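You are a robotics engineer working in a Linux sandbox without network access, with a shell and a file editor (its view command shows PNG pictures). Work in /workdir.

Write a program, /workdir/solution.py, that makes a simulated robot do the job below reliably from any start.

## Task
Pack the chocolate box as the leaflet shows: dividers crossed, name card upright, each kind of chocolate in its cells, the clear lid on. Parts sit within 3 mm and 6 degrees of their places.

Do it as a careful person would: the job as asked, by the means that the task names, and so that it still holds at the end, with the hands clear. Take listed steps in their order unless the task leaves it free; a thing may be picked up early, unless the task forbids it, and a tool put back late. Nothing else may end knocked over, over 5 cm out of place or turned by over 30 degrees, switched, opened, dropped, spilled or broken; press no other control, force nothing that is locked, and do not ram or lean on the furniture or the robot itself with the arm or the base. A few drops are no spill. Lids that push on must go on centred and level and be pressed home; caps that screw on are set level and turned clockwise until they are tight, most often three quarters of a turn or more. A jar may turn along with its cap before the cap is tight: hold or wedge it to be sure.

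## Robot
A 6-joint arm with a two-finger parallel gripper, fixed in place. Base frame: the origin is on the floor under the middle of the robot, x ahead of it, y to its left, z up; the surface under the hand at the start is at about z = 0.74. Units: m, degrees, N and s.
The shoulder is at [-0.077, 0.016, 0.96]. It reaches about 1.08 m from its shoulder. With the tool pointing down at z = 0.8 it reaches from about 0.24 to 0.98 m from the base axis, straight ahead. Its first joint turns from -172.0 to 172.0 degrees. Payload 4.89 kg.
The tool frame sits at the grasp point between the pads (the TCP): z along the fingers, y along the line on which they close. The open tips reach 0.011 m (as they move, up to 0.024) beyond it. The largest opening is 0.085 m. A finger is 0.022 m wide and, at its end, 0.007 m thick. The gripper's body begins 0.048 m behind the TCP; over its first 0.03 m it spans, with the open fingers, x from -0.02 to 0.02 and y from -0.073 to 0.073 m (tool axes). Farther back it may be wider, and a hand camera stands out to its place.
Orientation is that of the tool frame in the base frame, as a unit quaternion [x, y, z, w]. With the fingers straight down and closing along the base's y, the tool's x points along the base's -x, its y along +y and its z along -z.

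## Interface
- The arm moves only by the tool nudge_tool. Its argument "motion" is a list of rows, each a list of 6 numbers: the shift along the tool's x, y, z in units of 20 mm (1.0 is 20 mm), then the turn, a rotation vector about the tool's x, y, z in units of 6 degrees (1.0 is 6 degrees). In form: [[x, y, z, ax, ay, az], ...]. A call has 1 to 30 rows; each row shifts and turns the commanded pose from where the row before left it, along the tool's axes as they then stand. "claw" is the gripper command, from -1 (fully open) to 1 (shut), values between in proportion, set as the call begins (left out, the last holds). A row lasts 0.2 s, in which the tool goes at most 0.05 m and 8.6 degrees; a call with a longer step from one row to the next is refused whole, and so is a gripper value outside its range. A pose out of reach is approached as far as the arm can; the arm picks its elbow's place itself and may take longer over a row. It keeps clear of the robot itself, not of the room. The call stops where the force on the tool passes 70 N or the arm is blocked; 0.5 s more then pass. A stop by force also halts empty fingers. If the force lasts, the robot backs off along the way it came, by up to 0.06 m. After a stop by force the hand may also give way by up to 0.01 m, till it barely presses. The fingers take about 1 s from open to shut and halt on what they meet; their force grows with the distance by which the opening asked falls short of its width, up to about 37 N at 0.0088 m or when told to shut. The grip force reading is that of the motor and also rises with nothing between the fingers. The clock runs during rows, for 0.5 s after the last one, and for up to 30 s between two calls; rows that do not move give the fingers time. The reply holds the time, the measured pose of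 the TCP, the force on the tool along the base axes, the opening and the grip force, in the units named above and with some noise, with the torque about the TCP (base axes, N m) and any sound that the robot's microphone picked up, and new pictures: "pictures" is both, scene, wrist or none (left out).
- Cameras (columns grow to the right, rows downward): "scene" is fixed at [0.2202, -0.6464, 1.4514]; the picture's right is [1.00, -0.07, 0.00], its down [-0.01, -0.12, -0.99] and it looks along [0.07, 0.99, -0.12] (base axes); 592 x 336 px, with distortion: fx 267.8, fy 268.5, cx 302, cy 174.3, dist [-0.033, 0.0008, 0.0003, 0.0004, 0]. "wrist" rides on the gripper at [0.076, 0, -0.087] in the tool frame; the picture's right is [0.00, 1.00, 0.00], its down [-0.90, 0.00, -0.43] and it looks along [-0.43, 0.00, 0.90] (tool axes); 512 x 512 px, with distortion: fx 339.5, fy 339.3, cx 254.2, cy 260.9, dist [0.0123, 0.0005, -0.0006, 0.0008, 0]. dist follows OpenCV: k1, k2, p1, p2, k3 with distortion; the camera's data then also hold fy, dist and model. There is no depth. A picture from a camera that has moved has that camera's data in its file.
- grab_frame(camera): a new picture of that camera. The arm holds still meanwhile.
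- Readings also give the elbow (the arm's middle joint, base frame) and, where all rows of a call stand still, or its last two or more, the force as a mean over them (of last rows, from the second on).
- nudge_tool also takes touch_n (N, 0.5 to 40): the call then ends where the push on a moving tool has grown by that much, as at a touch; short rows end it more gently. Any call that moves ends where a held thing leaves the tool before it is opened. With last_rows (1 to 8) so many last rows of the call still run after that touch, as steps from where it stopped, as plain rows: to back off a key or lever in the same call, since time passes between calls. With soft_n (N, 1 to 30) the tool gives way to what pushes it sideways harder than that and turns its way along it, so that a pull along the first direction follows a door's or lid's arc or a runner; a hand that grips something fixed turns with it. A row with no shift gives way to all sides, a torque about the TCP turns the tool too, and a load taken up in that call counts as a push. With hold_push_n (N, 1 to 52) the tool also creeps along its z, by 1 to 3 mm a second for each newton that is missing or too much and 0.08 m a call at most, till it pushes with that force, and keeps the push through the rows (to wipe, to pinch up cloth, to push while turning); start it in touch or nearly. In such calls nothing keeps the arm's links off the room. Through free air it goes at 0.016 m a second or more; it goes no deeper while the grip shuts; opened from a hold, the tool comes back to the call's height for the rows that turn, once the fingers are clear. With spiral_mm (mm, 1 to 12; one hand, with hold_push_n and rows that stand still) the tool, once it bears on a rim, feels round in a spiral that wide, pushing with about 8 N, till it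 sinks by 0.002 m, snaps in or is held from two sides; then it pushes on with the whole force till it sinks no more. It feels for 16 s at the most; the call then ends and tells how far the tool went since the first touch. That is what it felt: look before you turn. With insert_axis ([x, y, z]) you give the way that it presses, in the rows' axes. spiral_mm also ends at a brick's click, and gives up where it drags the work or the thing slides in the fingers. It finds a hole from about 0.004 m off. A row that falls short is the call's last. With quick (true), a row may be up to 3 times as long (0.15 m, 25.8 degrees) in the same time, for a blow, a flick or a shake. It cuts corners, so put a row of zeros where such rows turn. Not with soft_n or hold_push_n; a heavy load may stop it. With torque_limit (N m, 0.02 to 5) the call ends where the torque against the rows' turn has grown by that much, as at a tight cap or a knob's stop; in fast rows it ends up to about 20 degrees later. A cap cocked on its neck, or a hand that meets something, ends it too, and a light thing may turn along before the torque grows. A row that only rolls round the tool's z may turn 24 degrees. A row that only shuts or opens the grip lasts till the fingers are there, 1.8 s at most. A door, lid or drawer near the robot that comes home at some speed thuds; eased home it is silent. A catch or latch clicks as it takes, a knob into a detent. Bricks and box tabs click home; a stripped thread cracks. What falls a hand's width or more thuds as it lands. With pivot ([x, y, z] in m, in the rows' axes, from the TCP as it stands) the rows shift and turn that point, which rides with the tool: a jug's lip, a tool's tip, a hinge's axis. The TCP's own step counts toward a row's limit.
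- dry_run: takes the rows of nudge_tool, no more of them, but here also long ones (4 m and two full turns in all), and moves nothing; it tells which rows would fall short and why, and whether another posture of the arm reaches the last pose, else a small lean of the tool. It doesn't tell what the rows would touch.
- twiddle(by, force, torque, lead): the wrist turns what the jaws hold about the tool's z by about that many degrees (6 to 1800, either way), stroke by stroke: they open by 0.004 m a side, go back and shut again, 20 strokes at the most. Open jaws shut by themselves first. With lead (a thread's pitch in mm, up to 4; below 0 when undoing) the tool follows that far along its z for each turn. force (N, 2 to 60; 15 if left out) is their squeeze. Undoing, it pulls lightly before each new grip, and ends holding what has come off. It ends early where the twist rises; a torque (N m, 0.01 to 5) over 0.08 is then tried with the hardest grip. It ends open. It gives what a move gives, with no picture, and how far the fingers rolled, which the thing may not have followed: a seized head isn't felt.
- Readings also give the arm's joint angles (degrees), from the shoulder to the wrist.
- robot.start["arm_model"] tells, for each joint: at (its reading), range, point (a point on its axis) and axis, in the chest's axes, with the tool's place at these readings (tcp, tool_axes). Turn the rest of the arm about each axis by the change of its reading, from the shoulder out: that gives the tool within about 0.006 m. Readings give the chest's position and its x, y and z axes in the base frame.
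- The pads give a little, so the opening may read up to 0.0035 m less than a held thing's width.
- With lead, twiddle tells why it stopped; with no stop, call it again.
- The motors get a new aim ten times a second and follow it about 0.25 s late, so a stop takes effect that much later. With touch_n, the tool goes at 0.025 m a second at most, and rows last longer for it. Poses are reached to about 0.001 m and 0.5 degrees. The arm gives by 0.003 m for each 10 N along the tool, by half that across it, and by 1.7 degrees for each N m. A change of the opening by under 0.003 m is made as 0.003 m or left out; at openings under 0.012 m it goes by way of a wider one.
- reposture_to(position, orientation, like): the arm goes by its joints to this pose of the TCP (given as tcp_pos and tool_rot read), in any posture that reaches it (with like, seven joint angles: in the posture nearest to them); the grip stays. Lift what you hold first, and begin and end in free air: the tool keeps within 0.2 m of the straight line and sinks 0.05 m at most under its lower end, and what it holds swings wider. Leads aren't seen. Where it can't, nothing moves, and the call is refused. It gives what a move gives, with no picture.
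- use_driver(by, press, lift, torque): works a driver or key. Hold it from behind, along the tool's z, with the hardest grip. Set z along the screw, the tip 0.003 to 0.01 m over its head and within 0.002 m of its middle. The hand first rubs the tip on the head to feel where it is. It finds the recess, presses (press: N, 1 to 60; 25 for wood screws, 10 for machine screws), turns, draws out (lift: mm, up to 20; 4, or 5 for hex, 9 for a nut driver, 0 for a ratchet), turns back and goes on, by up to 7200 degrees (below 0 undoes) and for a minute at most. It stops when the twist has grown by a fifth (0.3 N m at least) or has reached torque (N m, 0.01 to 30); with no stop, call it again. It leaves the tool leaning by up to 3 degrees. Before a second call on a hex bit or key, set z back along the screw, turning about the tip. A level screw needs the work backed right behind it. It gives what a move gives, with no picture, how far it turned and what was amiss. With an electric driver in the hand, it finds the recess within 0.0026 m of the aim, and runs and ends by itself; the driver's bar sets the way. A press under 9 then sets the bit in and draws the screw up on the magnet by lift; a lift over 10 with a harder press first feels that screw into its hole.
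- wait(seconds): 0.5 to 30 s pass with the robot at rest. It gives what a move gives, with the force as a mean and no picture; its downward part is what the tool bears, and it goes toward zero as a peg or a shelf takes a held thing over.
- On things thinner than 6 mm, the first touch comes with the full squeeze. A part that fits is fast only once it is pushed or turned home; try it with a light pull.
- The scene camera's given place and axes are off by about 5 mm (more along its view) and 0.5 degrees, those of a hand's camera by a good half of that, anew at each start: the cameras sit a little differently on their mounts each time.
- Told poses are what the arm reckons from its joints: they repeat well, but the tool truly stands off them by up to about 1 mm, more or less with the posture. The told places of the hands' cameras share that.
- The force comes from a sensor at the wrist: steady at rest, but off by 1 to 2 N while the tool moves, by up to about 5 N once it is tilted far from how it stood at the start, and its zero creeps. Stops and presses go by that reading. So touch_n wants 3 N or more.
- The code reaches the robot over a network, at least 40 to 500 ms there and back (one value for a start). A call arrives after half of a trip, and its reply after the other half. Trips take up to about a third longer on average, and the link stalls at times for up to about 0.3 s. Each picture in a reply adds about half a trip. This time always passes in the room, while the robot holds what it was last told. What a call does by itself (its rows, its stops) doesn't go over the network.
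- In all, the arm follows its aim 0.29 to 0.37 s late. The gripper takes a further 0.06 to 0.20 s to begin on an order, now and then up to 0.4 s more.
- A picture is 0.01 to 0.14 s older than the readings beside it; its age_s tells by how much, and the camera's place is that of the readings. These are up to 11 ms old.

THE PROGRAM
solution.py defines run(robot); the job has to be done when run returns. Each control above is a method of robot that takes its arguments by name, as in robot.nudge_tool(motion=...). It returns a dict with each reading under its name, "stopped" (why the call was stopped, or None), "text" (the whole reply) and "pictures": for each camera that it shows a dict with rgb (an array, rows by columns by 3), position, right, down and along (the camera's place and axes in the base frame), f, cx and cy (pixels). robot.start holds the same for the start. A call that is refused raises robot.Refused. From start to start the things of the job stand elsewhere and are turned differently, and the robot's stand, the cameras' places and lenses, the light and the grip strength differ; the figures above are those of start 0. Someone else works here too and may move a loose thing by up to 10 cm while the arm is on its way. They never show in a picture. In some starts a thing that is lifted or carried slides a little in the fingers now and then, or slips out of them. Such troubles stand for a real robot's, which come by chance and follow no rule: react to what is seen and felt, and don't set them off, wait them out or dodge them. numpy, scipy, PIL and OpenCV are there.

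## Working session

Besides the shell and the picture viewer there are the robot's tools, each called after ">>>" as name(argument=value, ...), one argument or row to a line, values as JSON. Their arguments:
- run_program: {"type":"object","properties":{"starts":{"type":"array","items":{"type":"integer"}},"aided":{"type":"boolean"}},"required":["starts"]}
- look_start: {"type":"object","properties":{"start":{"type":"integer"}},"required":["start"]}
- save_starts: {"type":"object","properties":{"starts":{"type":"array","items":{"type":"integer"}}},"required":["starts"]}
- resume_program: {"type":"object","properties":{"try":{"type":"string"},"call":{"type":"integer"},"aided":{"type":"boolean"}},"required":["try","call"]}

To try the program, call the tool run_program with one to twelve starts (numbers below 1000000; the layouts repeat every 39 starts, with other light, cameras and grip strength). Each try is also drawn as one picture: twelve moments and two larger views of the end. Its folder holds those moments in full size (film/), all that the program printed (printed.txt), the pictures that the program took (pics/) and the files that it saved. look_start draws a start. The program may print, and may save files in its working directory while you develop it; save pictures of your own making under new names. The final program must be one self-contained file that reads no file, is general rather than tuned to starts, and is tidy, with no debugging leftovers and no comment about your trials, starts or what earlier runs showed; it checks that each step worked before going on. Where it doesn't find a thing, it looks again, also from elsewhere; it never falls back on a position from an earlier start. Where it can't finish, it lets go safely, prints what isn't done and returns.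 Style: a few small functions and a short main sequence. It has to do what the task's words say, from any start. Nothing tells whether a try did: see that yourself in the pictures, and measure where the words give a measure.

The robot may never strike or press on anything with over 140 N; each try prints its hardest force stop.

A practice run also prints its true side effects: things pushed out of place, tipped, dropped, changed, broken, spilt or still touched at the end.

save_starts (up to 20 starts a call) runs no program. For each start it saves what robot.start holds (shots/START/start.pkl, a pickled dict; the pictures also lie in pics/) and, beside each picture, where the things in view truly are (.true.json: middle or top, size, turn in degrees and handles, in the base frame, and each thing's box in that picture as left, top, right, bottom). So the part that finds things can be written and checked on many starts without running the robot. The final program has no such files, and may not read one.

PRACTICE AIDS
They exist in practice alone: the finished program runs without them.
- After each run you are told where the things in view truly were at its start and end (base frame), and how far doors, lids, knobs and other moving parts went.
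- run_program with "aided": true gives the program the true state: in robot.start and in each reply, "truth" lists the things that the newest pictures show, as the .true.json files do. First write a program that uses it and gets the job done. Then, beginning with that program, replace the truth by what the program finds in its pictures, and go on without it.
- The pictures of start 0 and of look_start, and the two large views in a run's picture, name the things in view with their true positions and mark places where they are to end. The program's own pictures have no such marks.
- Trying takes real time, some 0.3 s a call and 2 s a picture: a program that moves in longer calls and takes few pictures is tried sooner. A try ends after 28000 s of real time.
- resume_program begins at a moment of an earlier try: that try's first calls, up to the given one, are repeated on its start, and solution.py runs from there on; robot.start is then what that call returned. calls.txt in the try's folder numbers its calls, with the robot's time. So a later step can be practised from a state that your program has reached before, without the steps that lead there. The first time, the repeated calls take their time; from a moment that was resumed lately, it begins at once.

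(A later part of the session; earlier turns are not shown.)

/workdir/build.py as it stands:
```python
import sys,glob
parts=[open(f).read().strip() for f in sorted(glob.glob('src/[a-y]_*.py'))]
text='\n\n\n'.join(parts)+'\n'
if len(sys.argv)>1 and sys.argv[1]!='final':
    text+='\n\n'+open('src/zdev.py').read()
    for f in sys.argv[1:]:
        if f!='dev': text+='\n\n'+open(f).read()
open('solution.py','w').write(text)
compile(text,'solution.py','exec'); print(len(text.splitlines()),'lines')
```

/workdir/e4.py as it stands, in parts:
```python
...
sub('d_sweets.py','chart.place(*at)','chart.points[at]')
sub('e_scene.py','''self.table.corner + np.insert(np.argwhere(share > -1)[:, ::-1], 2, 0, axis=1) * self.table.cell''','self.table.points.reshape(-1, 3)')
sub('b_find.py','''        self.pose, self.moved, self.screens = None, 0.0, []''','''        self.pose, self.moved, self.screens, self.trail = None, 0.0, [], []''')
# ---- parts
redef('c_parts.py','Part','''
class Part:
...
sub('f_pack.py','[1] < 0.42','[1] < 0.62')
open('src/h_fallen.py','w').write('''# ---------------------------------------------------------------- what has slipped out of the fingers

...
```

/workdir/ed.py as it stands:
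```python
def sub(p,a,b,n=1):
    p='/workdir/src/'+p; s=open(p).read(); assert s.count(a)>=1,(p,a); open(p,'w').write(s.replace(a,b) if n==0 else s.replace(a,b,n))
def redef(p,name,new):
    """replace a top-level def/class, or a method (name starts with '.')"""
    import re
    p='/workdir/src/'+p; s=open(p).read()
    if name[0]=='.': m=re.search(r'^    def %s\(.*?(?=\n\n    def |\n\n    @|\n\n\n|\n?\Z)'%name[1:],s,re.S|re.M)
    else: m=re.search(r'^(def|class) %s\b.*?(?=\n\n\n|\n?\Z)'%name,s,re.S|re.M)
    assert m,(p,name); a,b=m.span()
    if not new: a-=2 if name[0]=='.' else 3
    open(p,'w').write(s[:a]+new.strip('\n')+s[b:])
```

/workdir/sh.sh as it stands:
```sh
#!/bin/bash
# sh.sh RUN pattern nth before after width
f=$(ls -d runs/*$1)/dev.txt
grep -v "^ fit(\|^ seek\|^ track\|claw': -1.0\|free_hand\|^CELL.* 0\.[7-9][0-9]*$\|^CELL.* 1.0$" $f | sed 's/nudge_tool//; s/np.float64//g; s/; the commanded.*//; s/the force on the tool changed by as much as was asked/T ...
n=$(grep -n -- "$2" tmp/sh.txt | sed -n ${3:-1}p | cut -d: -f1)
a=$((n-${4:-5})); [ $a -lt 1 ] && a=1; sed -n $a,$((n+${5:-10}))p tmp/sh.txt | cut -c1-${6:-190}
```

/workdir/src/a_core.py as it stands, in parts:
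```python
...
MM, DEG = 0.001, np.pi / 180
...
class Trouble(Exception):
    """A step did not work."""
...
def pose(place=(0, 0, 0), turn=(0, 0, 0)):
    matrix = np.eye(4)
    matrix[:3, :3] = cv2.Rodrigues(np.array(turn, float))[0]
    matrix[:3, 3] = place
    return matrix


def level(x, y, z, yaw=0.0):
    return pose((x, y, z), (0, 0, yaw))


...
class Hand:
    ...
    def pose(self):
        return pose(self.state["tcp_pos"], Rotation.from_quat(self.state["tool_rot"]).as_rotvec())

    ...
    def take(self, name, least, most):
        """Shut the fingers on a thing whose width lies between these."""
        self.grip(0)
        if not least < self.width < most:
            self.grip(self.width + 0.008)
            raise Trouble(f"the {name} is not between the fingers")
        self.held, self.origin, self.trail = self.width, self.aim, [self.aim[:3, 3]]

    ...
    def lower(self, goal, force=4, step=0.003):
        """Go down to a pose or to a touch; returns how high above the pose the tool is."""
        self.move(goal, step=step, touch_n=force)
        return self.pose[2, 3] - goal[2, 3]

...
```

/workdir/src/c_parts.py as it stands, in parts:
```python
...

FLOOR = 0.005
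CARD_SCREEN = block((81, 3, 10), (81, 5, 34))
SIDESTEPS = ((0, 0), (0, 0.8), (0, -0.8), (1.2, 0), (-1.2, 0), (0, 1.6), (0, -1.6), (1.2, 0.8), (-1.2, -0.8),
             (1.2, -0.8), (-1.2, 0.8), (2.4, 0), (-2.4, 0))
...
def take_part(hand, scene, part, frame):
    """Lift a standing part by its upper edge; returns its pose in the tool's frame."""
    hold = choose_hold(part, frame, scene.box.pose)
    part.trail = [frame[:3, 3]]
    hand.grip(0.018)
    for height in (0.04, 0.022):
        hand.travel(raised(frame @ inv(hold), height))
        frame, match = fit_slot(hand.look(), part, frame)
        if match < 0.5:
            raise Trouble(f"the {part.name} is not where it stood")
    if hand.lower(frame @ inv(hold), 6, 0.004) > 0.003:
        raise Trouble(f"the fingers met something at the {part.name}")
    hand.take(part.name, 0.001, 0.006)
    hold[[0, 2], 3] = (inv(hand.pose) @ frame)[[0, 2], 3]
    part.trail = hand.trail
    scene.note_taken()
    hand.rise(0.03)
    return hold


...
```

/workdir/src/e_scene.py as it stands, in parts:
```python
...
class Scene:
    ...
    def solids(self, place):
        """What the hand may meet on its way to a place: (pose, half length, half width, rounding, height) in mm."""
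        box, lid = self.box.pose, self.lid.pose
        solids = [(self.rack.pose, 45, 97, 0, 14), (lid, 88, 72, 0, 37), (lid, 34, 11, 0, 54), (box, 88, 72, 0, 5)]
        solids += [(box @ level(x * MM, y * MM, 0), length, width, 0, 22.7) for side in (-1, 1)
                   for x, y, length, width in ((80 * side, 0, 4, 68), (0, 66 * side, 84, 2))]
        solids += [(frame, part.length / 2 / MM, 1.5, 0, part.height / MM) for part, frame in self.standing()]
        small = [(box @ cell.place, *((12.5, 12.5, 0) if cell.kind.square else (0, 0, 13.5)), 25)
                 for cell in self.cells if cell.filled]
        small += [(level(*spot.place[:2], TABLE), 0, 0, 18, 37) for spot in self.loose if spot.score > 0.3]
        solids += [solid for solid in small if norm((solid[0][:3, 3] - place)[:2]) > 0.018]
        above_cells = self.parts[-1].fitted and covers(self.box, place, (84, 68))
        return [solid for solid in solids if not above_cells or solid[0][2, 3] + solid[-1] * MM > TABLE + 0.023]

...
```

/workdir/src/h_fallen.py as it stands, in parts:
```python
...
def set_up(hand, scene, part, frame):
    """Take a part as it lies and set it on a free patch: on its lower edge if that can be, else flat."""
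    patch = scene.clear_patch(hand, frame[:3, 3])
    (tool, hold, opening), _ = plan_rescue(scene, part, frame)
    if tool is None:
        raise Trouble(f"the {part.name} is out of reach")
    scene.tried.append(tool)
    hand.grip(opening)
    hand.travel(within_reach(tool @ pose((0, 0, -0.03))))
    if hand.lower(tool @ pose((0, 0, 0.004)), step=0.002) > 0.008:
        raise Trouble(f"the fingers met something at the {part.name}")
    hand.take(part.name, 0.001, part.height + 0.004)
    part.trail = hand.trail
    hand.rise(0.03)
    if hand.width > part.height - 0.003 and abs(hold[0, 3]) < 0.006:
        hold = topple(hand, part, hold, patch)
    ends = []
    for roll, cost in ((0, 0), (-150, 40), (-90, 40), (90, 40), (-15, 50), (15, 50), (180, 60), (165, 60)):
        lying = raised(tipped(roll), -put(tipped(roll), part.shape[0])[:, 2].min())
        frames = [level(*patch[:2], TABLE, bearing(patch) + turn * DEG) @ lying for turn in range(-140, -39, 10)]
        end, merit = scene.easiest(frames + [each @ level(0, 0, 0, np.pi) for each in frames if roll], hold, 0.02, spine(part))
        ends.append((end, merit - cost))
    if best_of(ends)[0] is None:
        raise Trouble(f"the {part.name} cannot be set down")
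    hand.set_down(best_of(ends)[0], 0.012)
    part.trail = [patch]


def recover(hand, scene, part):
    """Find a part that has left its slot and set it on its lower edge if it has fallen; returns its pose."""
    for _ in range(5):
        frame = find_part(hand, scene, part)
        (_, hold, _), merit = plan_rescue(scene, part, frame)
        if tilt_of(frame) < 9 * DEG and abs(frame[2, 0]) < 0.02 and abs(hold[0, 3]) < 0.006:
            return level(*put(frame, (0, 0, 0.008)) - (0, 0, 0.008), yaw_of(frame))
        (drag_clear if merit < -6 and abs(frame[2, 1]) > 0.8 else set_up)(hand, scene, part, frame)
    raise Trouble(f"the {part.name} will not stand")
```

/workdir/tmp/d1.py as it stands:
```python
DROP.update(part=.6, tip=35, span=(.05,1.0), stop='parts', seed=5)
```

View /workdir/tmp/m.png

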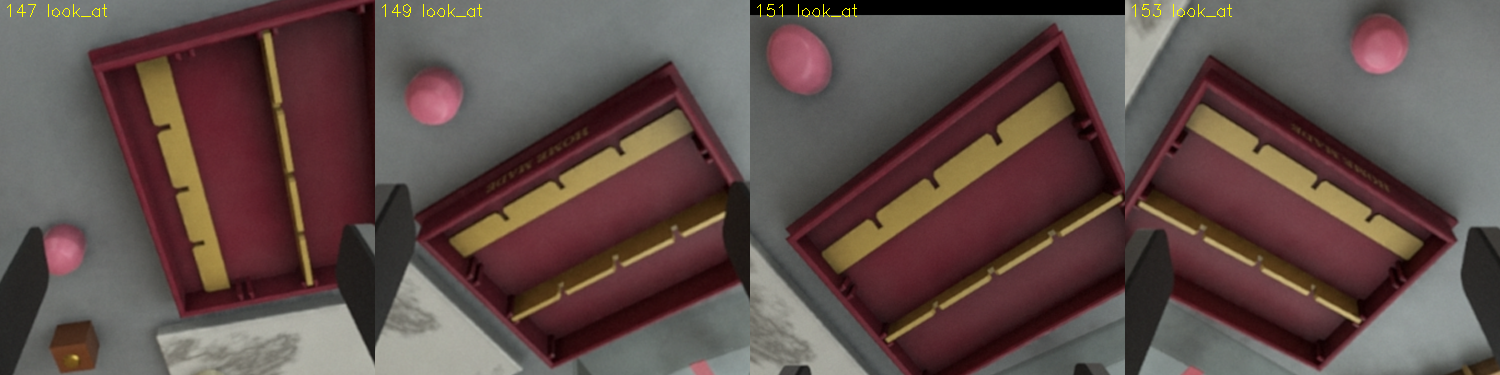

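```bash
cd /workdir && python - <<'E'
from ed import *
f='h_fallen.py'
sub(f,'''    if hand.lower(tool @ pose((0, 0, 0.004)), step=0.002) > 0.008:
        raise Trouble(f"the fingers met something at the {part.name}")
    hand.take(part.name, 0.001, part.height + 0.004)
''','''    by_edges = opening > part.height + 0.004
    depth, widths = (0.004, (part.height - 0.002, part.height + 0.002)) if by_edges else (0.001, THICKNESS)
    if hand.lower(tool @ pose((0, 0, depth)), step=0.002) > 0.008:
        raise Trouble(f"the fingers met something at the {part.name}")
    hand.take(part.name, *widths)
''')
sub(f,"    if hand.width > part.height - 0.003 and abs(hold[0, 3]) < 0.006:","    if by_edges and abs(hold[0, 3]) < 0.006:")
sub('c_parts.py',"hand.take(part.name, 0.001, 0.006)","hand.take(part.name, *THICKNESS)")
sub('c_parts.py',"FLOOR = 0.005\n","FLOOR = 0.005\nTHICKNESS = (0.001, 0.0045)\n")
sub('e_scene.py','''        solids += [(box @ level(x * MM, y * MM, 0), length, width, 0, 22.7) for side in (-1, 1)
                   for x, y, length, width in ((80 * side, 0, 4, 68), (0, 66 * side, 84, 2))]''','''        solids += [(box @ level(x * MM, y * MM, 0), length, width, 0, 22.7)
                   for x, y, length, width in ((80, 0, 4, 68), (-80, 0, 4, 68), (0, 66, 84, 2), (0, -63, 84, 5))]''')
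E
F='find_fallen\|recover TROUBLE\|fit_part TROUBLE\|MARKS\|claw.: 0\|^look\|^ find_part\|^ lower'; ./sh.sh 028_start108 "DROP at" 4 0 100 175 | grep -v "$F" | uniq | head -26; echo;  ./sh.sh 028_start106 "does not go" 1 62 0 150 | grep -v "$F" | uniq | head -16; grep -h "claw': 1.0" runs/02[78]*/dev.txt | grep -o " w 0.0[0-9]*" | awk '{printf "%.0f\n", $2*1000}' | sort -n | uniq -c | tr '\n' ';'
```

```text
DROP at [202.8, 555.6, 832.6] yaw 177.17 tilt 153.4
   #477  {'claw': 1.0} tcp [0.2028, 0.5556, 0.8324] F [2.2, -0.5, -0.6] w 0.0 g 17.9
 insert TROUBLE it slipped out of the fingers
MIDDLE [203.9, 572.2, 755.8] yaw 177.25 tilt 76.2
 plan_rescue(., short divider, [203.5, 564.2, 754.3] yaw 177.25 tilt 90.0) -> (([203.8, 572.2, 777.2] yaw 177.25 tilt 179.7, [-0.0, -8.0, 22.9] yaw -0.00 tilt 90.0, 0.0270), -
   #502  {'touch_n': 4} tcp [0.2041, 0.5723, 0.8036] F [1.6, -1.0, 1.0] w 0.0273 g 0.0 STOP stopped in row 5: TOUCH
 set_up TROUBLE the fingers met something at the short divider
MIDDLE [203.9, 572.2, 755.4] yaw 177.17 tilt 92.3
 plan_rescue(., short divider, [203.5, 564.2, 753.9] yaw 177.17 tilt 90.0) -> (([203.9, 572.2, 776.8] yaw 177.17 tilt 180.0, [-0.0, -8.0, 22.9] yaw -0.00 tilt 90.0, 0.0270), -
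   #522  {'claw': 1.0} tcp [0.2419, 0.5463, 0.8746] F [0.6, -0.7, -1.0] w 0.0 g 12.8
   #525  {'touch_n': 4} tcp [0.2181, 0.5663, 0.7797] F [1.3, -1.1, 0.5] w 0.0 g 12.3 STOP stopped in row 15: TOUCH
   #526  {'hold_push_n': 4} tcp [0.241, 0.5479, 0.7798] F [-0.2, 0.7, 2.8] w 0.0 g 12.9
 drag_clear(., ., short divider, [203.5, 564.2, 753.9] yaw 177.17 tilt 90.0) -> None
MIDDLE [223.8, 557.5, 755.6] yaw 175.64 tilt 92.8
 plan_rescue(., short divider, [223.2, 549.5, 754.1] yaw 175.64 tilt 90.0) -> (([278.6, 553.3, 777.5] yaw 175.64 tilt 180.0, [55.0, -8.0, 23.3] yaw -0.00 tilt 90.0, 0.0210), -
   #549  {'touch_n': 4} tcp [0.2793, 0.5538, 0.8031] F [1.0, -1.7, 1.1] w 0.0207 g 0.1 STOP stopped in row 6: TOUCH
 set_up TROUBLE the fingers met something at the short divider
MIDDLE [223.7, 557.5, 755.6] yaw 175.67 tilt 79.6
 plan_rescue(., short divider, [223.1, 549.5, 754.1] yaw 175.67 tilt 90.0) -> (([223.6, 557.5, 777.1] yaw 175.67 tilt 179.8, [-0.0, -8.0, 22.9] yaw -0.00 tilt 90.0, 0.0270), -
   #574  {'touch_n': 4} tcp [0.223, 0.5577, 0.8036] F [0.8, -1.0, 0.3] w 0.0269 g 0.7 STOP stopped in row 5: TOUCH
 set_up TROUBLE the fingers met something at the short divider
MIDDLE [223.7, 557.5, 755.7] yaw 175.66 tilt 97.2
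 plan_rescue(., short divider, [223.0, 549.5, 754.2] yaw 175.66 tilt 90.0) -> (([262.5, 554.5, 777.2] yaw 175.66 tilt 179.9, [39.0, -8.0, 22.9] yaw -0.00 tilt 90.0, 0.0270), -
   #594  {'claw': 1.0} tcp [0.2612, 0.5316, 0.8752] F [0.8, -0.4, -0.9] w 0.0 g 18.1
   #597  {'touch_n': 4} tcp [0.238, 0.5513, 0.7798] F [1.9, -1.2, 0.2] w 0.0 g 12.4 STOP stopped in row 16: TOUCH
   #598  {'hold_push_n': 4} tcp [0.2086, 0.5519, 0.7798] F [2.6, -1.4, 5.2] w 0.0 g 12.1

 recover(., ., name card) -> [654.4, 331.4, 740.8] yaw 69.30 tilt 0.0
 fit_slot(., name card, [654.4, 331.4, 740.8] yaw 69.30 tilt 0.0) -> ([654.5, 331.0, 740.8] yaw 69.24 tilt 0.0, 1.0000)
 fit_slot(., name card, [654.5, 331.0, 740.8] yaw 69.24 tilt 0.0) -> ([654.5, 331.0, 740.8] yaw 69.26 tilt 0.0, 1.0000)
   #496  {'touch_n': 6} tcp [0.6545, 0.3314, 0.7892] F [0.4, 0.3, 0.2] w 0.0185 g 0.0
   #497  {'claw': 1.0} tcp [0.6545, 0.3314, 0.7893] F [0.3, 0.2, 0.5] w 0.0029 g 29.6
 take_part(., ., name card, [654.4, 331.4, 740.8] yaw 69.30 tilt 0.0) -> [0.3, 0.0, 48.5] yaw 180.00 tilt 180.0
 fit_hold(., name card, [0.3, 0.0, 48.5] yaw 180.00 tilt 180.0) -> ([1.0, 0.6, 48.5] yaw 179.90 tilt 180.0, 0.9923)
   #503  {'touch_n': 6} tcp [0.4218, 0.6734, 0.805] F [0.4, -0.1, 1.0] w 0.0029 g 30.0 STOP stopped in row 10: TOUCH
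 fit_hold(., name card, [1.0, 0.6, 48.5] yaw 179.90 tilt 180.0) -> ([0.8, -0.4, 48.5] yaw -179.91 tilt 180.0, 0.6531)
   #508  {'touch_n': 6} tcp [0.4196, 0.672, 0.8058] F [0.9, 0.7, 0.9] w 0.0029 g 29.9 STOP stopped in row 10: TOUCH
 fit_hold(., name card, [0.8, -0.4, 48.5] yaw -179.91 tilt 180.0) -> ([1.0, -0.5, 48.5] yaw -179.83 tilt 180.0, 0.6750)
   #513  {'touch_n': 6} tcp [0.4194, 0.6729, 0.8055] F [1.0, 0.4, 0.5] w 0.0029 g 29.1 STOP stopped in row 9: TOUCH
 fit_hold(., name card, [1.0, -0.5, 48.5] yaw -179.83 tilt 180.0) -> ([1.1, -0.3, 48.5] yaw -179.86 tilt 180.0, 0.6483)
   #518  {'touch_n': 6} tcp [0.4182, 0.6735, 0.8059] F [0.5, 0.6, 0.5] w 0.0029 g 30.7 STOP stopped in row 10: TOUCH
 fit_hold(., name card, [1.1, -0.3, 48.5] yaw -179.86 tilt 180.0) -> ([1.3, -0.2, 48.5] yaw -179.82 tilt 180.0, 0.6507)
   #523  {'touch_n': 6} tcp [0.4204, 0.6736, 0.8051] F [0.2, 0.2, 1.0] w 0.0029 g 29.9 STOP stopped in row 10: TOUCH
     93 0;    191 3;      1 6;      3 8;      1 9;      1 10;     41 16;     14 32;
```

```bash
cd /workdir && python - <<'E'
from ed import *
sub('e_scene.py',"part.length / 2 / MM, 1.5, 0, part.height / MM)","part.length / 2 / MM, 3, 0, part.height / MM)")
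sub('h_fallen.py',"merit < -6 and","merit < -5 and")
E
grep -n "look #\(49[89]\|50[0-9]\|51[0-9]\|57[0-9]\|58[0-9]\)\|^ track" runs/028_start106/dev.txt | sed -n '/#50[0-9]/,/#52/p' | cut -c1-110 | head -14; python dv.py 028_start106 3 1 501 506 511 && echo ok
```

```text
461:  look #501 by hover t=1048.8
463: track(box [425.3, 612.0, 740.0] yaw 4.64 tilt 0.0, .) -> True [0.0s]
467:  look #506 by hover t=1056.1
469: track(box [423.2, 610.7, 740.0] yaw 4.16 tilt 0.0, .) -> True [0.0s]
473:  look #511 by hover t=1063.4
475: track(box [423.1, 610.1, 740.0] yaw 4.09 tilt 0.0, .) -> True [0.0s]
479:  look #516 by hover t=1070.5
481: track(box [422.9, 611.1, 740.0] yaw 4.43 tilt 0.0, .) -> True [0.0s]
487: track(box [422.8, 611.2, 740.0] yaw 4.48 tilt 0.0, .) -> True [0.0s]
493: track(box [422.8, 611.4, 740.0] yaw 4.61 tilt 0.0, .) -> True [0.0s]
499: track(box [423.4, 611.6, 740.0] yaw 4.50 tilt 0.0, .) -> True [0.0s]
505: track(box [423.6, 613.5, 740.0] yaw 4.99 tilt 0.0, .) -> True [0.0s]
511: track(box [423.7, 613.5, 740.0] yaw 5.05 tilt 0.0, .) -> True [0.0s]
517: track(box [424.0, 614.4, 740.0] yaw 5.31 tilt 0.0, .) -> True [0.0s]
ok
```

View /workdir/tmp/m.png

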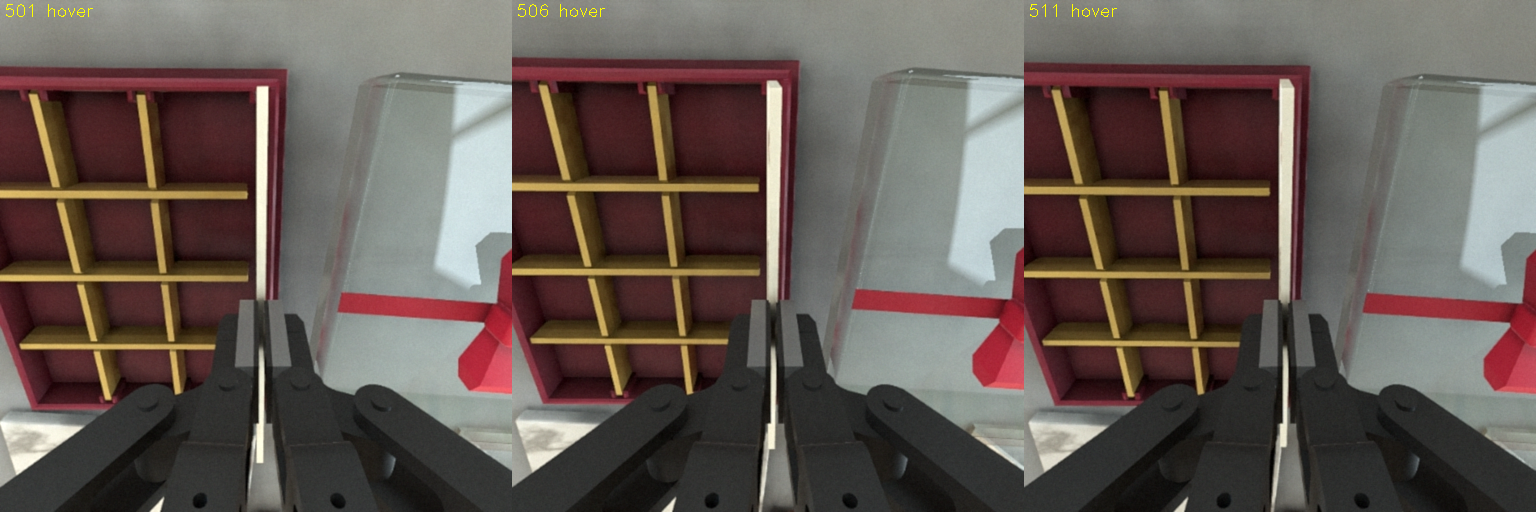

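```bash
cd /workdir && cat > t29.py <<'E'
import glob,re,collections
C=collections.Counter()
for f in sorted(glob.glob('runs/02[015678]_*/dev.txt')):
    seq=[]
    for l in open(f):
        m=re.match(r' fit_hold\(., (.*?), .*, ([\d.]+)\) \[',l)
        if m: seq.append([m[1],float(m[2]),None])
        m=re.match(r' lower\(.*0.0015\) -> (\S+)',l)
        if m and seq and seq[-1][2] is None: seq[-1][2]=float(m[1])-.003
        if l.startswith(' insert'):
            if seq:
                C[seq[0][0],min(len(seq),4)]+=1
                if len(seq)>1 or seq[0][1]<.85: print(f[5:17],seq[0][0][:5],' '.join(f'{b:.2f}/{(c or 0)*1e3:.0f}' for a,b,c in seq[:6]),'T' if 'TROUBLE' in l else '')
            seq=[]
print(sorted(C.items()))
E
python t29.py
```

```text
020_start100 short 0.78/8 0.81/6 0.83/6 0.80/8 0.84/0 
020_start100 short 0.85/0 
020_start100 name  0.80/0 
020_start103 short 0.81/-0 
020_start117 short 0.85/-0 
020_start117 short 0.84/-0 
020_start117 name  0.75/-0 
020_start118 short 0.68/8 0.72/8 0.72/8 0.73/8 0.71/0 
020_start119 short 0.84/0 
020_start119 short 0.80/0 
020_start119 short 0.81/-0 
020_start119 name  0.84/0 
020_start120 short 0.87/5 0.87/0 
020_start120 short 0.80/6 0.85/6 0.84/6 0.83/8 0.82/0 
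020_start121 long  0.78/-0 
020_start121 short 0.92/5 0.80/0 
020_start122 short 0.88/6 0.88/-0 
020_start122 name  0.73/-0 
020_start123 long  0.99/16 1.00/-0 
020_start123 short 0.74/0 
020_start123 short 0.85/-0 
020_start123 short 0.74/0 
020_start123 name  0.77/0 
020_start125 short 0.84/0 
020_start125 short 0.82/0 
020_start125 name  0.77/20 0.75/3 
020_start126 short 0.76/8 0.75/6 0.77/0 
020_start126 short 0.78/8 0.79/0 
020_start126 short 0.74/6 0.74/6 0.79/0 
020_start126 name  0.84/-0 
021_start103 short 0.84/-0 
021_start103 name  0.79/-0 
021_start117 long  0.96/8 1.00/9 1.00/8 1.00/8 1.00/9 1.00/-0 
021_start117 short 0.87/8 0.86/-0 
021_start117 short 0.79/7 0.86/5 0.74/7 0.86/-0 
021_start117 short 0.89/5 0.89/6 0.87/6 0.76/-0 
021_start117 name  0.77/-0 
021_start118 short 0.76/8 0.77/7 0.74/8 0.76/8 0.73/-0 
021_start118 short 0.74/8 0.71/8 0.72/8 0.78/8 0.73/0 
021_start118 short 0.74/8 0.76/7 0.73/8 0.75/8 0.74/-0 
021_start120 long  0.99/8 1.00/8 1.00/8 0.99/9 1.00/7 0.99/16 
021_start120 short 0.86/6 0.86/-0 
025_start100 short 0.87/6 0.89/0 
025_start100 short 0.85/7 0.75/7 0.81/7 0.80/1 
025_start100 name  0.79/0 
025_start118 short 0.72/7 0.72/8 0.69/8 0.73/8 0.79/8 0.70/8 
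025_start118 short 0.64/8 0.70/8 0.70/8 0.75/8 0.74/0 
025_start118 short 0.72/8 0.70/8 0.73/8 0.71/8 0.72/0 
025_start121 long  0.98/16 0.99/0 
025_start121 short 0.82/8 0.88/0 
025_start123 long  1.00/10 0.99/7 0.99/1 
026_start119 short 0.78/1 
026_start119 short 0.78/0 
026_start119 short 0.77/1 
026_start119 name  0.88/15 0.84/15 0.80/-0 
026_start123 short 0.76/1 
026_start123 short 0.78/0 
026_start123 short 0.77/-0 
026_start123 name  0.76/-0 
026_start125 name  0.76/0 
026_start126 short 0.76/7 0.81/8 0.80/0 
026_start126 short 0.74/6 0.76/-0 
026_start126 short 0.74/7 0.73/7 0.74/1 
027_start119 short 0.82/1 
027_start119 short 0.81/1 
027_start122 short 0.85/0 
027_start122 name  0.83/1 
027_start123 short 0.78/5 
027_start123 short 0.74/1 
027_start123 short 0.75/0 
027_start123 name  0.80/0 
027_start126 short 0.71/8 0.76/0 
027_start126 short 0.79/1 
027_start126 short 0.79/8 0.78/1 
028_start101 short 0.80/6 0.84/6 0.83/0 
028_start101 short 0.84/-0 
028_start101 name  0.85/0 
028_start102 short 0.81/1 
028_start102 short 0.82/1 
028_start102 name  0.72/-0 
028_start104 short 0.79/1 
028_start104 short 0.77/0 
028_start105 short 0.84/18 0.79/2 
028_start105 short 0.77/0 
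028_start105 short 0.77/15 0.75/8 0.78/1 
028_start106 short 0.76/0 
028_start106 short 0.76/-0 
028_start106 short 0.79/2 
028_start106 name  0.99/12 0.65/12 0.68/12 0.65/12 0.65/12 0.68/12 T
028_start107 long  0.82/1 
028_start107 long  0.70/16 0.75/-0 
028_start107 short 0.66/12 0.88/11 0.90/11 0.89/12 0.88/5 
028_start108 long  0.86/9 0.69/1 
028_start108 name  0.66/1 
028_start126 short 0.74/8 0.75/6 0.78/0 
028_start126 short 0.74/0 
028_start126 short 0.74/-0 
[(('long divider', 1), 81), (('long divider', 2), 4), (('long divider', 3), 1), (('long divider', 4), 2), (('name card', 1), 34), (('name card', 2), 1), (('name card', 3), 1), (('name card', 4), 1), (('short divider', 1), 82), (('short divider', 2), 12), (('short divider', 3), 7), (('short divider', 4), 13)]
```

```bash
cd /workdir; echo "DROP.update(sweet=.3, lid=.5, span=(.5,1.0), seed=2)" > tmp/d1.py; python build.py tmp/drop.py tmp/d1.py
```

```text
1693 lines
```

>>> run_program(
  starts=[103,117,124,120,110,111],
)

```text
start 103: the program ran to its end; ended at 2212 s after 1059 calls; force stops 0; side effects: none; picture: runs/029_start103/film.png
truly, at the start (base frame, m): chocolate box middle [0.539, 0.504, 0.751], turned -37.0 degrees; long divider middle [0.323, 0.599, 0.756], turned -28.0 degrees; long divider middle [0.338, 0.628, 0.756], turned -28.0 degrees; short divider middle [0.353, 0.656, 0.756], turned -28.0 degrees; short divider middle [0.368, 0.684, 0.756], turned -28.0 degrees; short divider middle [0.383, 0.712, 0.756], turned -28.0 degrees; name card middle [0.398, 0.74, 0.764], turned -28.0 degrees; dark chocolate middle [0.537, 0.226, 0.754], turned -108.0 degrees; dark chocolate middle [0.607, 0.283, 0.754], turned -168.0 degrees; dark chocolate middle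 [0.73, 0.246, 0.764], turned -140.0 degrees; dark chocolate middle [0.522, 0.313, 0.754], turned 6.0 degrees; milk chocolate middle [0.882, 0.286, 0.751], turned 10.0 degrees; milk chocolate middle [0.358, 0.457, 0.751], turned -106.0 degrees; milk chocolate middle [0.772, 0.511, 0.751], turned -124.0 degrees; milk chocolate middle [0.447, 0.384, 0.751], turned -43.0 degrees; pink chocolate middle [0.809, 0.452, 0.752], turned -95.0 degrees
truly, at the end (base frame, m): chocolate box middle [0.561, 0.505, 0.751], turned -38.0 degrees; long divider middle [0.571, 0.519, 0.753], turned -38.0 degrees; long divider middle [0.547, 0.487, 0.753], turned -38.0 degrees; short divider middle [0.559, 0.502, 0.753], turned 53.0 degrees; short divider middle [0.528, 0.527, 0.753], turned 54.0 degrees; short divider middle [0.59, 0.478, 0.753], turned 53.0 degrees; name card middle [0.6, 0.555, 0.761], turned -38.0 degrees; dark chocolate middle [0.574, 0.489, 0.759], turned -159.0 degrees; dark chocolate middle [0.533, 0.571, 0.759], turned -148.0 degrees; dark chocolate middle [0.462, 0.329, 0.753], turned 93.0 degrees; dark chocolate middle [0.541, 0.514, 0.759], turned 44.0 degrees; milk chocolate middle [0.597, 0.523, 0.756], turned 54.0 degrees; milk chocolate middle [0.606, 0.465, 0.756], turned 144.0 degrees; milk chocolate middle [0.507, 0.536, 0.756], turned -37.0 degrees; pink chocolate middle [0.494, 0.508, 0.757], turned -72.0 degrees; pink chocolate middle [0.629, 0.497, 0.757], turned 99.0 degrees
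Trying again: it slipped out of the fingers
Trying again: the dark chocolate is not between the fingers
Trying again: the dark chocolate is not between the fingers
Trying again: the dark chocolate is not between the fingers
Trying again: it slipped out of the fingers
Trying again: it slipped out of the fingers
Trying again: the pink chocolate is not between the fingers
Trying again: the pink chocolate is not between the fingers
Trying again: the pink chocolate is not between the fingers
Trying again: the pink chocolate is not between the fingers
Trying again: the pink chocolate is not between the fingers
Trying again: it slipped out of the fingers
Trying again: the pink chocolate is not between the fingers
Trying again: the pink chocolate is not between the fingers
Trying again: the pink chocolate is not between the fingers
Trying again: the pink chocolate is not between the fingers
Trying again: the pink chocolate is not between the fingers
Trying again: the pink chocolate is not between the fingers
Trying again: the pink chocolate is not between the fingers
Trying again: the pink chocolate is not between the fingers
Trying again: the pink chocolate is not between the fingers
Trying again: the pink chocolate is not between the fingers
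Trying again: the pink chocolate is not between the fingers
Trying again: the pink chocolate is not between the fingers
Trying again: the pink chocolate is not between the fingers
Trying again: the pink chocolate is not between the fingers
Trying again: the pink chocolate is not between the fingers
Trying again: it slipped out of the fingers
Trying again: the pink chocolate is not between the fingers
Trying again: the pink chocolate is not between the fingers
Not done: chocolates, lid

start 117: the program ran to its end; ended at 1461 s after 742 calls; force stops 0; side effects: none; picture: runs/029_start117/film.png
truly, at the start (base frame, m): chocolate box middle [0.394, 0.652, 0.751], turned -10.0 degrees; long divider middle [0.177, 0.687, 0.756], turned -12.0 degrees; long divider middle [0.184, 0.718, 0.756], turned -12.0 degrees; short divider middle [0.19, 0.75, 0.756], turned -12.0 degrees; short divider middle [0.197, 0.781, 0.756], turned -12.0 degrees; short divider middle [0.203, 0.812, 0.756], turned -12.0 degrees; name card middle [0.21, 0.843, 0.764], turned -12.0 degrees; dark chocolate middle [0.374, 0.42, 0.754], turned -148.0 degrees; dark chocolate middle [0.659, 0.638, 0.764], turned 39.0 degrees; dark chocolate middle [0.725, 0.485, 0.754], turned 144.0 degrees; milk chocolate middle [0.695, 0.768, 0.751], turned 81.0 degrees; milk chocolate middle [0.578, 0.445, 0.751], turned 3.0 degrees; milk chocolate middle [0.507, 0.473, 0.751], turned 3.0 degrees; milk chocolate middle [0.359, 0.521, 0.751], turned -158.0 degrees; pink chocolate middle [0.72, 0.641, 0.762], turned 102.0 degrees; white chocolate middle [0.652, 0.443, 0.75], turned -35.0 degrees
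truly, at the end (base frame, m): chocolate box middle [0.396, 0.653, 0.751], turned -10.0 degrees; long divider middle [0.399, 0.669, 0.753], turned -10.0 degrees; long divider middle [0.392, 0.63, 0.753], turned -10.0 degrees; short divider middle [0.396, 0.65, 0.753], turned 80.0 degrees; short divider middle [0.356, 0.656, 0.753], turned 80.0 degrees; short divider middle [0.435, 0.643, 0.753], turned 79.0 degrees; name card middle [0.408, 0.714, 0.761], turned -10.0 degrees; dark chocolate middle [0.449, 0.6, 0.759], turned 89.0 degrees; dark chocolate middle [0.377, 0.651, 0.759], turned 72.0 degrees; dark chocolate middle [0.343, 0.698, 0.759], turned -178.0 degrees; dark chocolate middle [0.415, 0.644, 0.759], turned 142.0 degrees; milk chocolate middle [0.455, 0.639, 0.756], turned 80.0 degrees; milk chocolate middle [0.337, 0.659, 0.756], turned 81.0 degrees; milk chocolate middle [0.422, 0.684, 0.756], turned 81.0 degrees; milk chocolate middle [0.369, 0.613, 0.756], turned -100.0 degrees; pink chocolate middle [0.331, 0.62, 0.757], turned -151.0 degrees
Trying again: it slipped out of the fingers
Trying again: the milk chocolate is not between the fingers
Trying again: it slipped out of the fingers
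The box is packed.

start 124: the program ran to its end; ended at 1999 s after 1009 calls; force stops 0; side effects: none; picture: runs/029_start124/film.png
truly, at the start (base frame, m): chocolate box middle [0.412, 0.613, 0.751], turned 2.0 degrees; long divider middle [0.189, 0.526, 0.756], turned 5.0 degrees; long divider middle [0.186, 0.558, 0.756], turned 5.0 degrees; short divider middle [0.184, 0.59, 0.756], turned 5.0 degrees; short divider middle [0.181, 0.622, 0.756], turned 5.0 degrees; short divider middle [0.178, 0.654, 0.756], turned 5.0 degrees; name card middle [0.176, 0.685, 0.764], turned 5.0 degrees; dark chocolate middle [0.524, 0.361, 0.754], turned -136.0 degrees; dark chocolate middle [0.799, 0.536, 0.754], turned 31.0 degrees; dark chocolate middle [0.677, 0.745, 0.754], turned -157.0 degrees; dark chocolate middle [0.608, 0.714, 0.754], turned -30.0 degrees; milk chocolate middle [0.618, 0.537, 0.761], turned -157.0 degrees; milk chocolate middle [0.557, 0.743, 0.751], turned -158.0 degrees; milk chocolate middle [0.538, 0.481, 0.751], turned 179.0 degrees; milk chocolate middle [0.456, 0.442, 0.751], turned -165.0 degrees; pink chocolate middle [0.693, 0.47, 0.752], turned 130.0 degrees
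truly, at the end (base frame, m): chocolate box middle [0.414, 0.613, 0.751], turned 2.0 degrees; long divider middle [0.413, 0.629, 0.753], turned 2.0 degrees; long divider middle [0.415, 0.589, 0.753], turned 2.0 degrees; short divider middle [0.414, 0.609, 0.753], turned 93.0 degrees; short divider middle [0.374, 0.608, 0.753], turned 92.0 degrees; short divider middle [0.454, 0.611, 0.753], turned 92.0 degrees; name card middle [0.411, 0.675, 0.761], turned 2.0 degrees; dark chocolate middle [0.475, 0.571, 0.759], turned -167.0 degrees; dark chocolate middle [0.352, 0.647, 0.759], turned 79.0 degrees; dark chocolate middle [0.434, 0.61, 0.759], turned 157.0 degrees; dark chocolate middle [0.395, 0.608, 0.759], turned -29.0 degrees; milk chocolate middle [0.395, 0.569, 0.756], turned -178.0 degrees; milk chocolate middle [0.474, 0.611, 0.756], turned 92.0 degrees; milk chocolate middle [0.354, 0.607, 0.756], turned -88.0 degrees; milk chocolate middle [0.432, 0.65, 0.756], turned -88.0 degrees; pink chocolate middle [0.355, 0.567, 0.757], turned -55.0 degrees
Trying again: it slipped out of the fingers
Trying again: it slipped out of the fingers
Trying again: it slipped out of the fingers
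Trying again: it slipped out of the fingers
Trying again: the white chocolate is not between the fingers
Trying again: it slipped out of the fingers
Trying again: it slipped out of the fingers
Trying again: it slipped out of the fingers
Trying again: it slipped out of the fingers
Trying again: it slipped out of the fingers
Trying again: it slipped out of the fingers
The box is packed.

start 120: the program ran to its end; ended at 2033 s after 1078 calls; force stops 0; side effects: none; picture: runs/029_start120/film.png
truly, at the start (base frame, m): chocolate box middle [0.406, 0.519, 0.751], turned -45.0 degrees; long divider middle [0.124, 0.587, 0.756], turned -51.0 degrees; long divider middle [0.149, 0.607, 0.756], turned -51.0 degrees; short divider middle [0.173, 0.628, 0.756], turned -51.0 degrees; short divider middle [0.198, 0.648, 0.756], turned -51.0 degrees; short divider middle [0.223, 0.668, 0.756], turned -51.0 degrees; name card middle [0.248, 0.688, 0.764], turned -51.0 degrees; dark chocolate middle [0.326, 0.606, 0.754], turned 139.0 degrees; dark chocolate middle [0.728, 0.379, 0.754], turned 130.0 degrees; dark chocolate middle [0.62, 0.513, 0.754], turned 103.0 degrees; dark chocolate middle [0.496, 0.185, 0.754], turned -15.0 degrees; milk chocolate middle [0.44, 0.408, 0.752], turned -72.0 degrees; milk chocolate middle [0.624, 0.301, 0.761], turned 0.0 degrees; milk chocolate middle [0.556, 0.136, 0.751], turned 61.0 degrees; milk chocolate middle [0.359, 0.225, 0.751], turned -16.0 degrees; pink chocolate middle [0.239, 0.455, 0.752], turned -13.0 degrees
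truly, at the end (base frame, m): chocolate box middle [0.408, 0.521, 0.751], turned -45.0 degrees; long divider middle [0.419, 0.533, 0.753], turned 135.0 degrees; long divider middle [0.391, 0.504, 0.753], turned 135.0 degrees; short divider middle [0.405, 0.519, 0.753], turned -134.0 degrees; short divider middle [0.377, 0.547, 0.753], turned -134.0 degrees; short divider middle [0.434, 0.49, 0.753], turned -135.0 degrees; name card middle [0.452, 0.566, 0.761], turned -45.0 degrees; dark chocolate middle [0.39, 0.531, 0.759], turned 126.0 degrees; dark chocolate middle [0.39, 0.589, 0.759], turned 162.0 degrees; dark chocolate middle [0.47, 0.523, 0.774], turned 145.0 degrees; dark chocolate middle [0.419, 0.504, 0.759], turned -57.0 degrees; milk chocolate middle [0.363, 0.504, 0.756], turned 45.0 degrees; milk chocolate middle [0.362, 0.56, 0.756], turned 44.0 degrees; milk chocolate middle [0.446, 0.475, 0.756], turned 134.0 degrees; milk chocolate middle [0.446, 0.533, 0.756], turned 46.0 degrees; pink chocolate middle [0.334, 0.532, 0.757], turned -14.0 degrees
Trying again: it slipped out of the fingers
Trying again: it slipped out of the fingers
Trying again: it slipped out of the fingers
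Trying again: no dark chocolate is to be seen
Trying again: no dark chocolate is to be seen
Trying again: no dark chocolate is where one seemed to be
Trying again: no dark chocolate is to be seen
Trying again: no dark chocolate is where one seemed to be
Trying again: no dark chocolate is to be seen
Trying again: no dark chocolate is to be seen
Trying again: no dark chocolate is where one seemed to be
Trying again: no dark chocolate is to be seen
Trying again: no dark chocolate is where one seemed to be
Trying again: the box is not to be seen
Trying again: stopped in row 6: the arm was blocked (arm near the robot's body); the commanded pose is now the measured one
Trying again: the box is not to be seen
Trying again: the box is not where it seemed to be
Trying again: no dark chocolate is to be seen
Trying again: no dark chocolate is to be seen
Trying again: no dark chocolate is to be seen
Trying again: no dark chocolate is to be seen
Trying again: no dark chocolate is to be seen
Trying again: no dark chocolate is to be seen
Trying again: no dark chocolate is to be seen
Trying again: no dark chocolate is to be seen
Trying again: no dark chocolate is to be seen
Trying again: no dark chocolate is to be seen
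Trying again: no dark chocolate is to be seen
Trying again: no dark chocolate is to be seen
Trying again: no dark chocolate is to be seen
Not done: chocolates, lid

start 110: the program ran to its end; ended at 2086 s after 913 calls; force stops 0; side effects: none; picture: runs/029_start110/film.png
truly, at the start (base frame, m): chocolate box middle [0.282, 0.599, 0.751], turned -3.0 degrees; long divider middle [0.093, 0.462, 0.756], turned 15.0 degrees; long divider middle [0.085, 0.493, 0.756], turned 15.0 degrees; short divider middle [0.076, 0.524, 0.756], turned 15.0 degrees; short divider middle [0.068, 0.555, 0.756], turned 15.0 degrees; short divider middle [0.06, 0.586, 0.756], turned 15.0 degrees; name card middle [0.052, 0.617, 0.764], turned 15.0 degrees; dark chocolate middle [0.516, 0.744, 0.754], turned 125.0 degrees; dark chocolate middle [0.368, 0.753, 0.754], turned -139.0 degrees; dark chocolate middle [0.62, 0.743, 0.754], turned -107.0 degrees; dark chocolate middle [0.277, 0.475, 0.754], turned -69.0 degrees; milk chocolate middle [0.665, 0.496, 0.751], turned 68.0 degrees; milk chocolate middle [0.454, 0.737, 0.751], turned -68.0 degrees; milk chocolate middle [0.402, 0.455, 0.751], turned 2.0 degrees; milk chocolate middle [0.451, 0.382, 0.751], turned -34.0 degrees; pink chocolate middle [0.453, 0.551, 0.762], turned 28.0 degrees
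truly, at the end (base frame, m): chocolate box middle [0.293, 0.584, 0.751], turned 4.0 degrees; long divider middle [0.292, 0.599, 0.753], turned 4.0 degrees; long divider middle [0.296, 0.56, 0.753], turned 4.0 degrees; short divider middle [0.294, 0.579, 0.753], turned 95.0 degrees; short divider middle [0.254, 0.576, 0.753], turned 96.0 degrees; short divider middle [0.334, 0.582, 0.753], turned 96.0 degrees; name card middle [0.287, 0.37, 0.756], turned 0.0 degrees; dark chocolate middle [0.23, 0.614, 0.759], turned 147.0 degrees; dark chocolate middle [0.274, 0.578, 0.759], turned -105.0 degrees; dark chocolate middle [0.314, 0.581, 0.759], turned -149.0 degrees; dark chocolate middle [0.357, 0.545, 0.759], turned -112.0 degrees; milk chocolate middle [0.277, 0.539, 0.756], turned -88.0 degrees; milk chocolate middle [0.311, 0.621, 0.756], turned -176.0 degrees; milk chocolate middle [0.354, 0.584, 0.756], turned -176.0 degrees; milk chocolate middle [0.234, 0.576, 0.756], turned 3.0 degrees; pink chocolate middle [0.351, 0.623, 0.757], turned -130.0 degrees
Trying again: it slipped out of the fingers
Trying again: the milk chocolate is not between the fingers
Trying again: it slipped out of the fingers
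Trying again: it slipped out of the fingers
Trying again: the milk chocolate is not between the fingers
Trying again: no white chocolate is where one seemed to be
Trying again: no milk chocolate is where one seemed to be
Trying again: it slipped out of the fingers
Trying again: it slipped out of the fingers
Trying again: it slipped out of the fingers
The box is packed.

start 111: the program ran to its end; ended at 1755 s after 855 calls; force stops 0; side effects: none; picture: runs/029_start111/film.png
truly, at the start (base frame, m): chocolate box middle [0.32, 0.616, 0.751], turned 0.0 degrees; long divider middle [0.121, 0.548, 0.756], turned 25.0 degrees; long divider middle [0.108, 0.577, 0.756], turned 25.0 degrees; short divider middle [0.094, 0.606, 0.756], turned 25.0 degrees; short divider middle [0.081, 0.635, 0.756], turned 25.0 degrees; short divider middle [0.068, 0.664, 0.756], turned 25.0 degrees; name card middle [0.054, 0.693, 0.764], turned 25.0 degrees; dark chocolate middle [0.628, 0.745, 0.754], turned 133.0 degrees; dark chocolate middle [0.547, 0.745, 0.754], turned 165.0 degrees; dark chocolate middle [0.569, 0.717, 0.753], turned 1.0 degrees; dark chocolate middle [0.417, 0.468, 0.754], turned 81.0 degrees; milk chocolate middle [0.361, 0.418, 0.751], turned 120.0 degrees; milk chocolate middle [0.6, 0.499, 0.755], turned -156.0 degrees; milk chocolate middle [0.579, 0.548, 0.761], turned 169.0 degrees; milk chocolate middle [0.581, 0.378, 0.751], turned -145.0 degrees; pink chocolate middle [0.22, 0.475, 0.752], turned 68.0 degrees
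truly, at the end (base frame, m): chocolate box middle [0.315, 0.588, 0.751], turned -3.0 degrees; long divider middle [0.316, 0.604, 0.753], turned -3.0 degrees; long divider middle [0.314, 0.564, 0.753], turned -3.0 degrees; short divider middle [0.315, 0.584, 0.753], turned 87.0 degrees; short divider middle [0.275, 0.586, 0.753], turned 87.0 degrees; short divider middle [0.355, 0.582, 0.753], turned 87.0 degrees; name card middle [0.319, 0.649, 0.761], turned -3.0 degrees; dark chocolate middle [0.547, 0.745, 0.754], turned 165.0 degrees; dark chocolate middle [0.569, 0.717, 0.753], turned 1.0 degrees; dark chocolate middle [0.251, 0.626, 0.759], turned 109.0 degrees; milk chocolate middle [0.331, 0.621, 0.756], turned 177.0 degrees; milk chocolate middle [0.6, 0.499, 0.755], turned -156.0 degrees; milk chocolate middle [0.579, 0.548, 0.761], turned 169.0 degrees; milk chocolate middle [0.581, 0.378, 0.751], turned -145.0 degrees; pink chocolate middle [0.384, 0.626, 0.757], turned 99.0 degrees; pink chocolate middle [0.447, 0.594, 0.762], turned -176.0 degrees
Trying again: no pink chocolate is where one seemed to be
Trying again: it slipped out of the fingers
Trying again: it slipped out of the fingers
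Trying again: it slipped out of the fingers
Trying again: it slipped out of the fingers
Trying again: it slipped out of the fingers
Trying again: it slipped out of the fingers
Trying again: it slipped out of the fingers
Trying again: it slipped out of the fingers
Trying again: it slipped out of the fingers
Trying again: it slipped out of the fingers
Trying again: the pink chocolate is not between the fingers
Trying again: it slipped out of the fingers
Trying again: it slipped out of the fingers
Trying again: the pink chocolate is not between the fingers
Trying again: it slipped out of the fingers
Trying again: it slipped out of the fingers
Trying again: the pink chocolate is not between the fingers
Trying again: it slipped out of the fingers
Trying again: it slipped out of the fingers
Trying again: it slipped out of the fingers
Trying again: it slipped out of the fingers
Trying again: the pink chocolate is not between the fingers
Trying again: it slipped out of the fingers
Trying again: the pink chocolate is not between the fingers
Trying again: it slipped out of the fingers
Trying again: it slipped out of the fingers
Trying again: it slipped out of the fingers
Trying again: it slipped out of the fingers
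Trying again: it slipped out of the fingers
Not done: chocolates, lid
```

```bash
cd /workdir && F='claw.: 0\|^ lower\|^CELL\|^ review\|^ set_in_cell\|^ plan_direct\|^ lie_of'; for r in 111 103 110; do echo == $r; grep -h "^STRAY\|DROP at\|^ middle_of\|lift_out\|TROUBLE" runs/029_start$r/dev.txt | awk '!/^STRAY/ || $4>0.3' | sed 's/ \[[0-9.]*s\]$//; s/((., ., .), ., /(/; s/chocolate//' | cut -c1-100 | head -22; done
```

```text
== 111
 inspect TROUBLE no pink  is where one seemed to be
DROP at [379.8, 650.8, 855.0] yaw -89.93 tilt 180.0
 set_in_cell TROUBLE it slipped out of the fingers
STRAY pink  0.97 [59.0, 35.0, 24.0]
 middle_of([0.3789, 0.6502, 0.764]) -> [0.3789, 0.6517, 0.756]
 lift_out TROUBLE it slipped out of the fingers
STRAY pink  0.98 [59.0, 36.0, 24.0]
 middle_of([0.3787, 0.6511, 0.764]) -> [0.3787, 0.6511, 0.758]
 lift_out TROUBLE it slipped out of the fingers
STRAY pink  0.98 [59.1, 34.9, 24.0]
 middle_of([0.3784, 0.6504, 0.764]) -> [0.3799, 0.6519, 0.758]
 lift_out TROUBLE it slipped out of the fingers
STRAY pink  0.98 [64.0, 35.0, 24.0]
 middle_of([0.379, 0.6507, 0.764]) -> [0.379, 0.6522, 0.758]
 lift_out TROUBLE it slipped out of the fingers
STRAY pink  0.97 [64.9, 35.3, 24.0]
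 middle_of([0.3783, 0.6512, 0.764]) -> [0.3783, 0.6512, 0.758]
 lift_out TROUBLE it slipped out of the fingers
STRAY pink  0.98 [63.9, 35.2, 24.0]
 middle_of([0.3759, 0.6502, 0.764]) -> [0.3759, 0.6502, 0.758]
 lift_out TROUBLE it slipped out of the fingers
STRAY pink  0.97 [65.1, 34.8, 24.0]
== 103
DROP at [572.2, 461.3, 854.9] yaw 149.24 tilt 180.0
 set_in_cell TROUBLE it slipped out of the fingers
STRAY dark  0.89 [58.6, -0.2, 24.0]
 middle_of([0.5859, 0.4685, 0.764]) -> [0.5844, 0.467, 0.76]
 lift_out TROUBLE the dark  is not between the fingers
STRAY dark  0.85 [64.2, -1.0, 24.0]
 middle_of([0.5898, 0.4647, 0.764]) -> [0.5883, 0.4632, 0.762]
 lift_out TROUBLE the dark  is not between the fingers
STRAY dark  0.9 [67.0, -1.6, 24.0]
 middle_of([0.5924, 0.4622, 0.764]) -> [0.5924, 0.4622, 0.758]
 lift_out TROUBLE the dark  is not between the fingers
STRAY dark  0.88 [63.6, 0.3, 24.0]
 middle_of([0.5921, 0.4648, 0.764]) -> [0.5891, 0.4633, 0.76]
 lift_out(., ., dark , [0.5921, 0.4648, 0.764]) -> None
DROP at [466.6, 504.1, 855.0] yaw -142.19 tilt 180.0
 set_in_cell TROUBLE it slipped out of the fingers
STRAY pink  0.9 [-60.2, -43.1, 24.0]
 middle_of([0.4666, 0.5049, 0.764]) -> [0.4681, 0.5049, 0.756]
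 lift_out TROUBLE it slipped out of the fingers
STRAY pink  0.9 [-60.2, -43.1, 24.0]
 middle_of([0.467, 0.5047, 0.764]) -> [0.4685, 0.5062, 0.756]
 lift_out TROUBLE the pink  is not between the fingers
== 110
DROP at [364.6, 612.9, 855.0] yaw -95.83 tilt 180.0
 set_in_cell TROUBLE it slipped out of the fingers
STRAY milk  0.66 [75.4, 14.5, 24.0]
 middle_of([0.3594, 0.6124, 0.764]) -> [0.3639, 0.6124, 0.778]
 lift_out TROUBLE the milk  is not between the fingers
STRAY milk  0.64 [75.3, 13.8, 24.0]
 middle_of([0.362, 0.6083, 0.764]) -> [0.3665, 0.6098, 0.776]
 lift_out(., ., milk , [0.362, 0.6083, 0.764]) -> None
DROP at [365.8, 618.4, 854.9] yaw -100.55 tilt 180.0
 set_in_cell TROUBLE it slipped out of the fingers
STRAY pink  0.85 [51.5, 41.3, 24.0]
 middle_of([0.3401, 0.6372, 0.764]) -> [0.3416, 0.6417, 0.758]
 lift_out TROUBLE it slipped out of the fingers
STRAY pink  1.0 [60.5, 32.7, 24.0]
 middle_of([0.3506, 0.6204, 0.764]) -> [0.3491, 0.6204, 0.762]
 lift_out(., ., pink , [0.3506, 0.6204, 0.764]) -> None
STRAY white  0.86 [-23.5, 35.8, 24.0]
 middle_of([0.2671, 0.6179, 0.764]) -> [0.2686, 0.6224, 0.756]
 lift_out(., ., white , [0.2671, 0.6179, 0.764]) -> None
STRAY milk  0.61 [18.8, 38.7, 24.0]
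 middle_of([0.3093, 0.6238, 0.764]) -> [0.3093, 0.6268, 0.762]
 lift_out TROUBLE the milk  is not between the fingers
```

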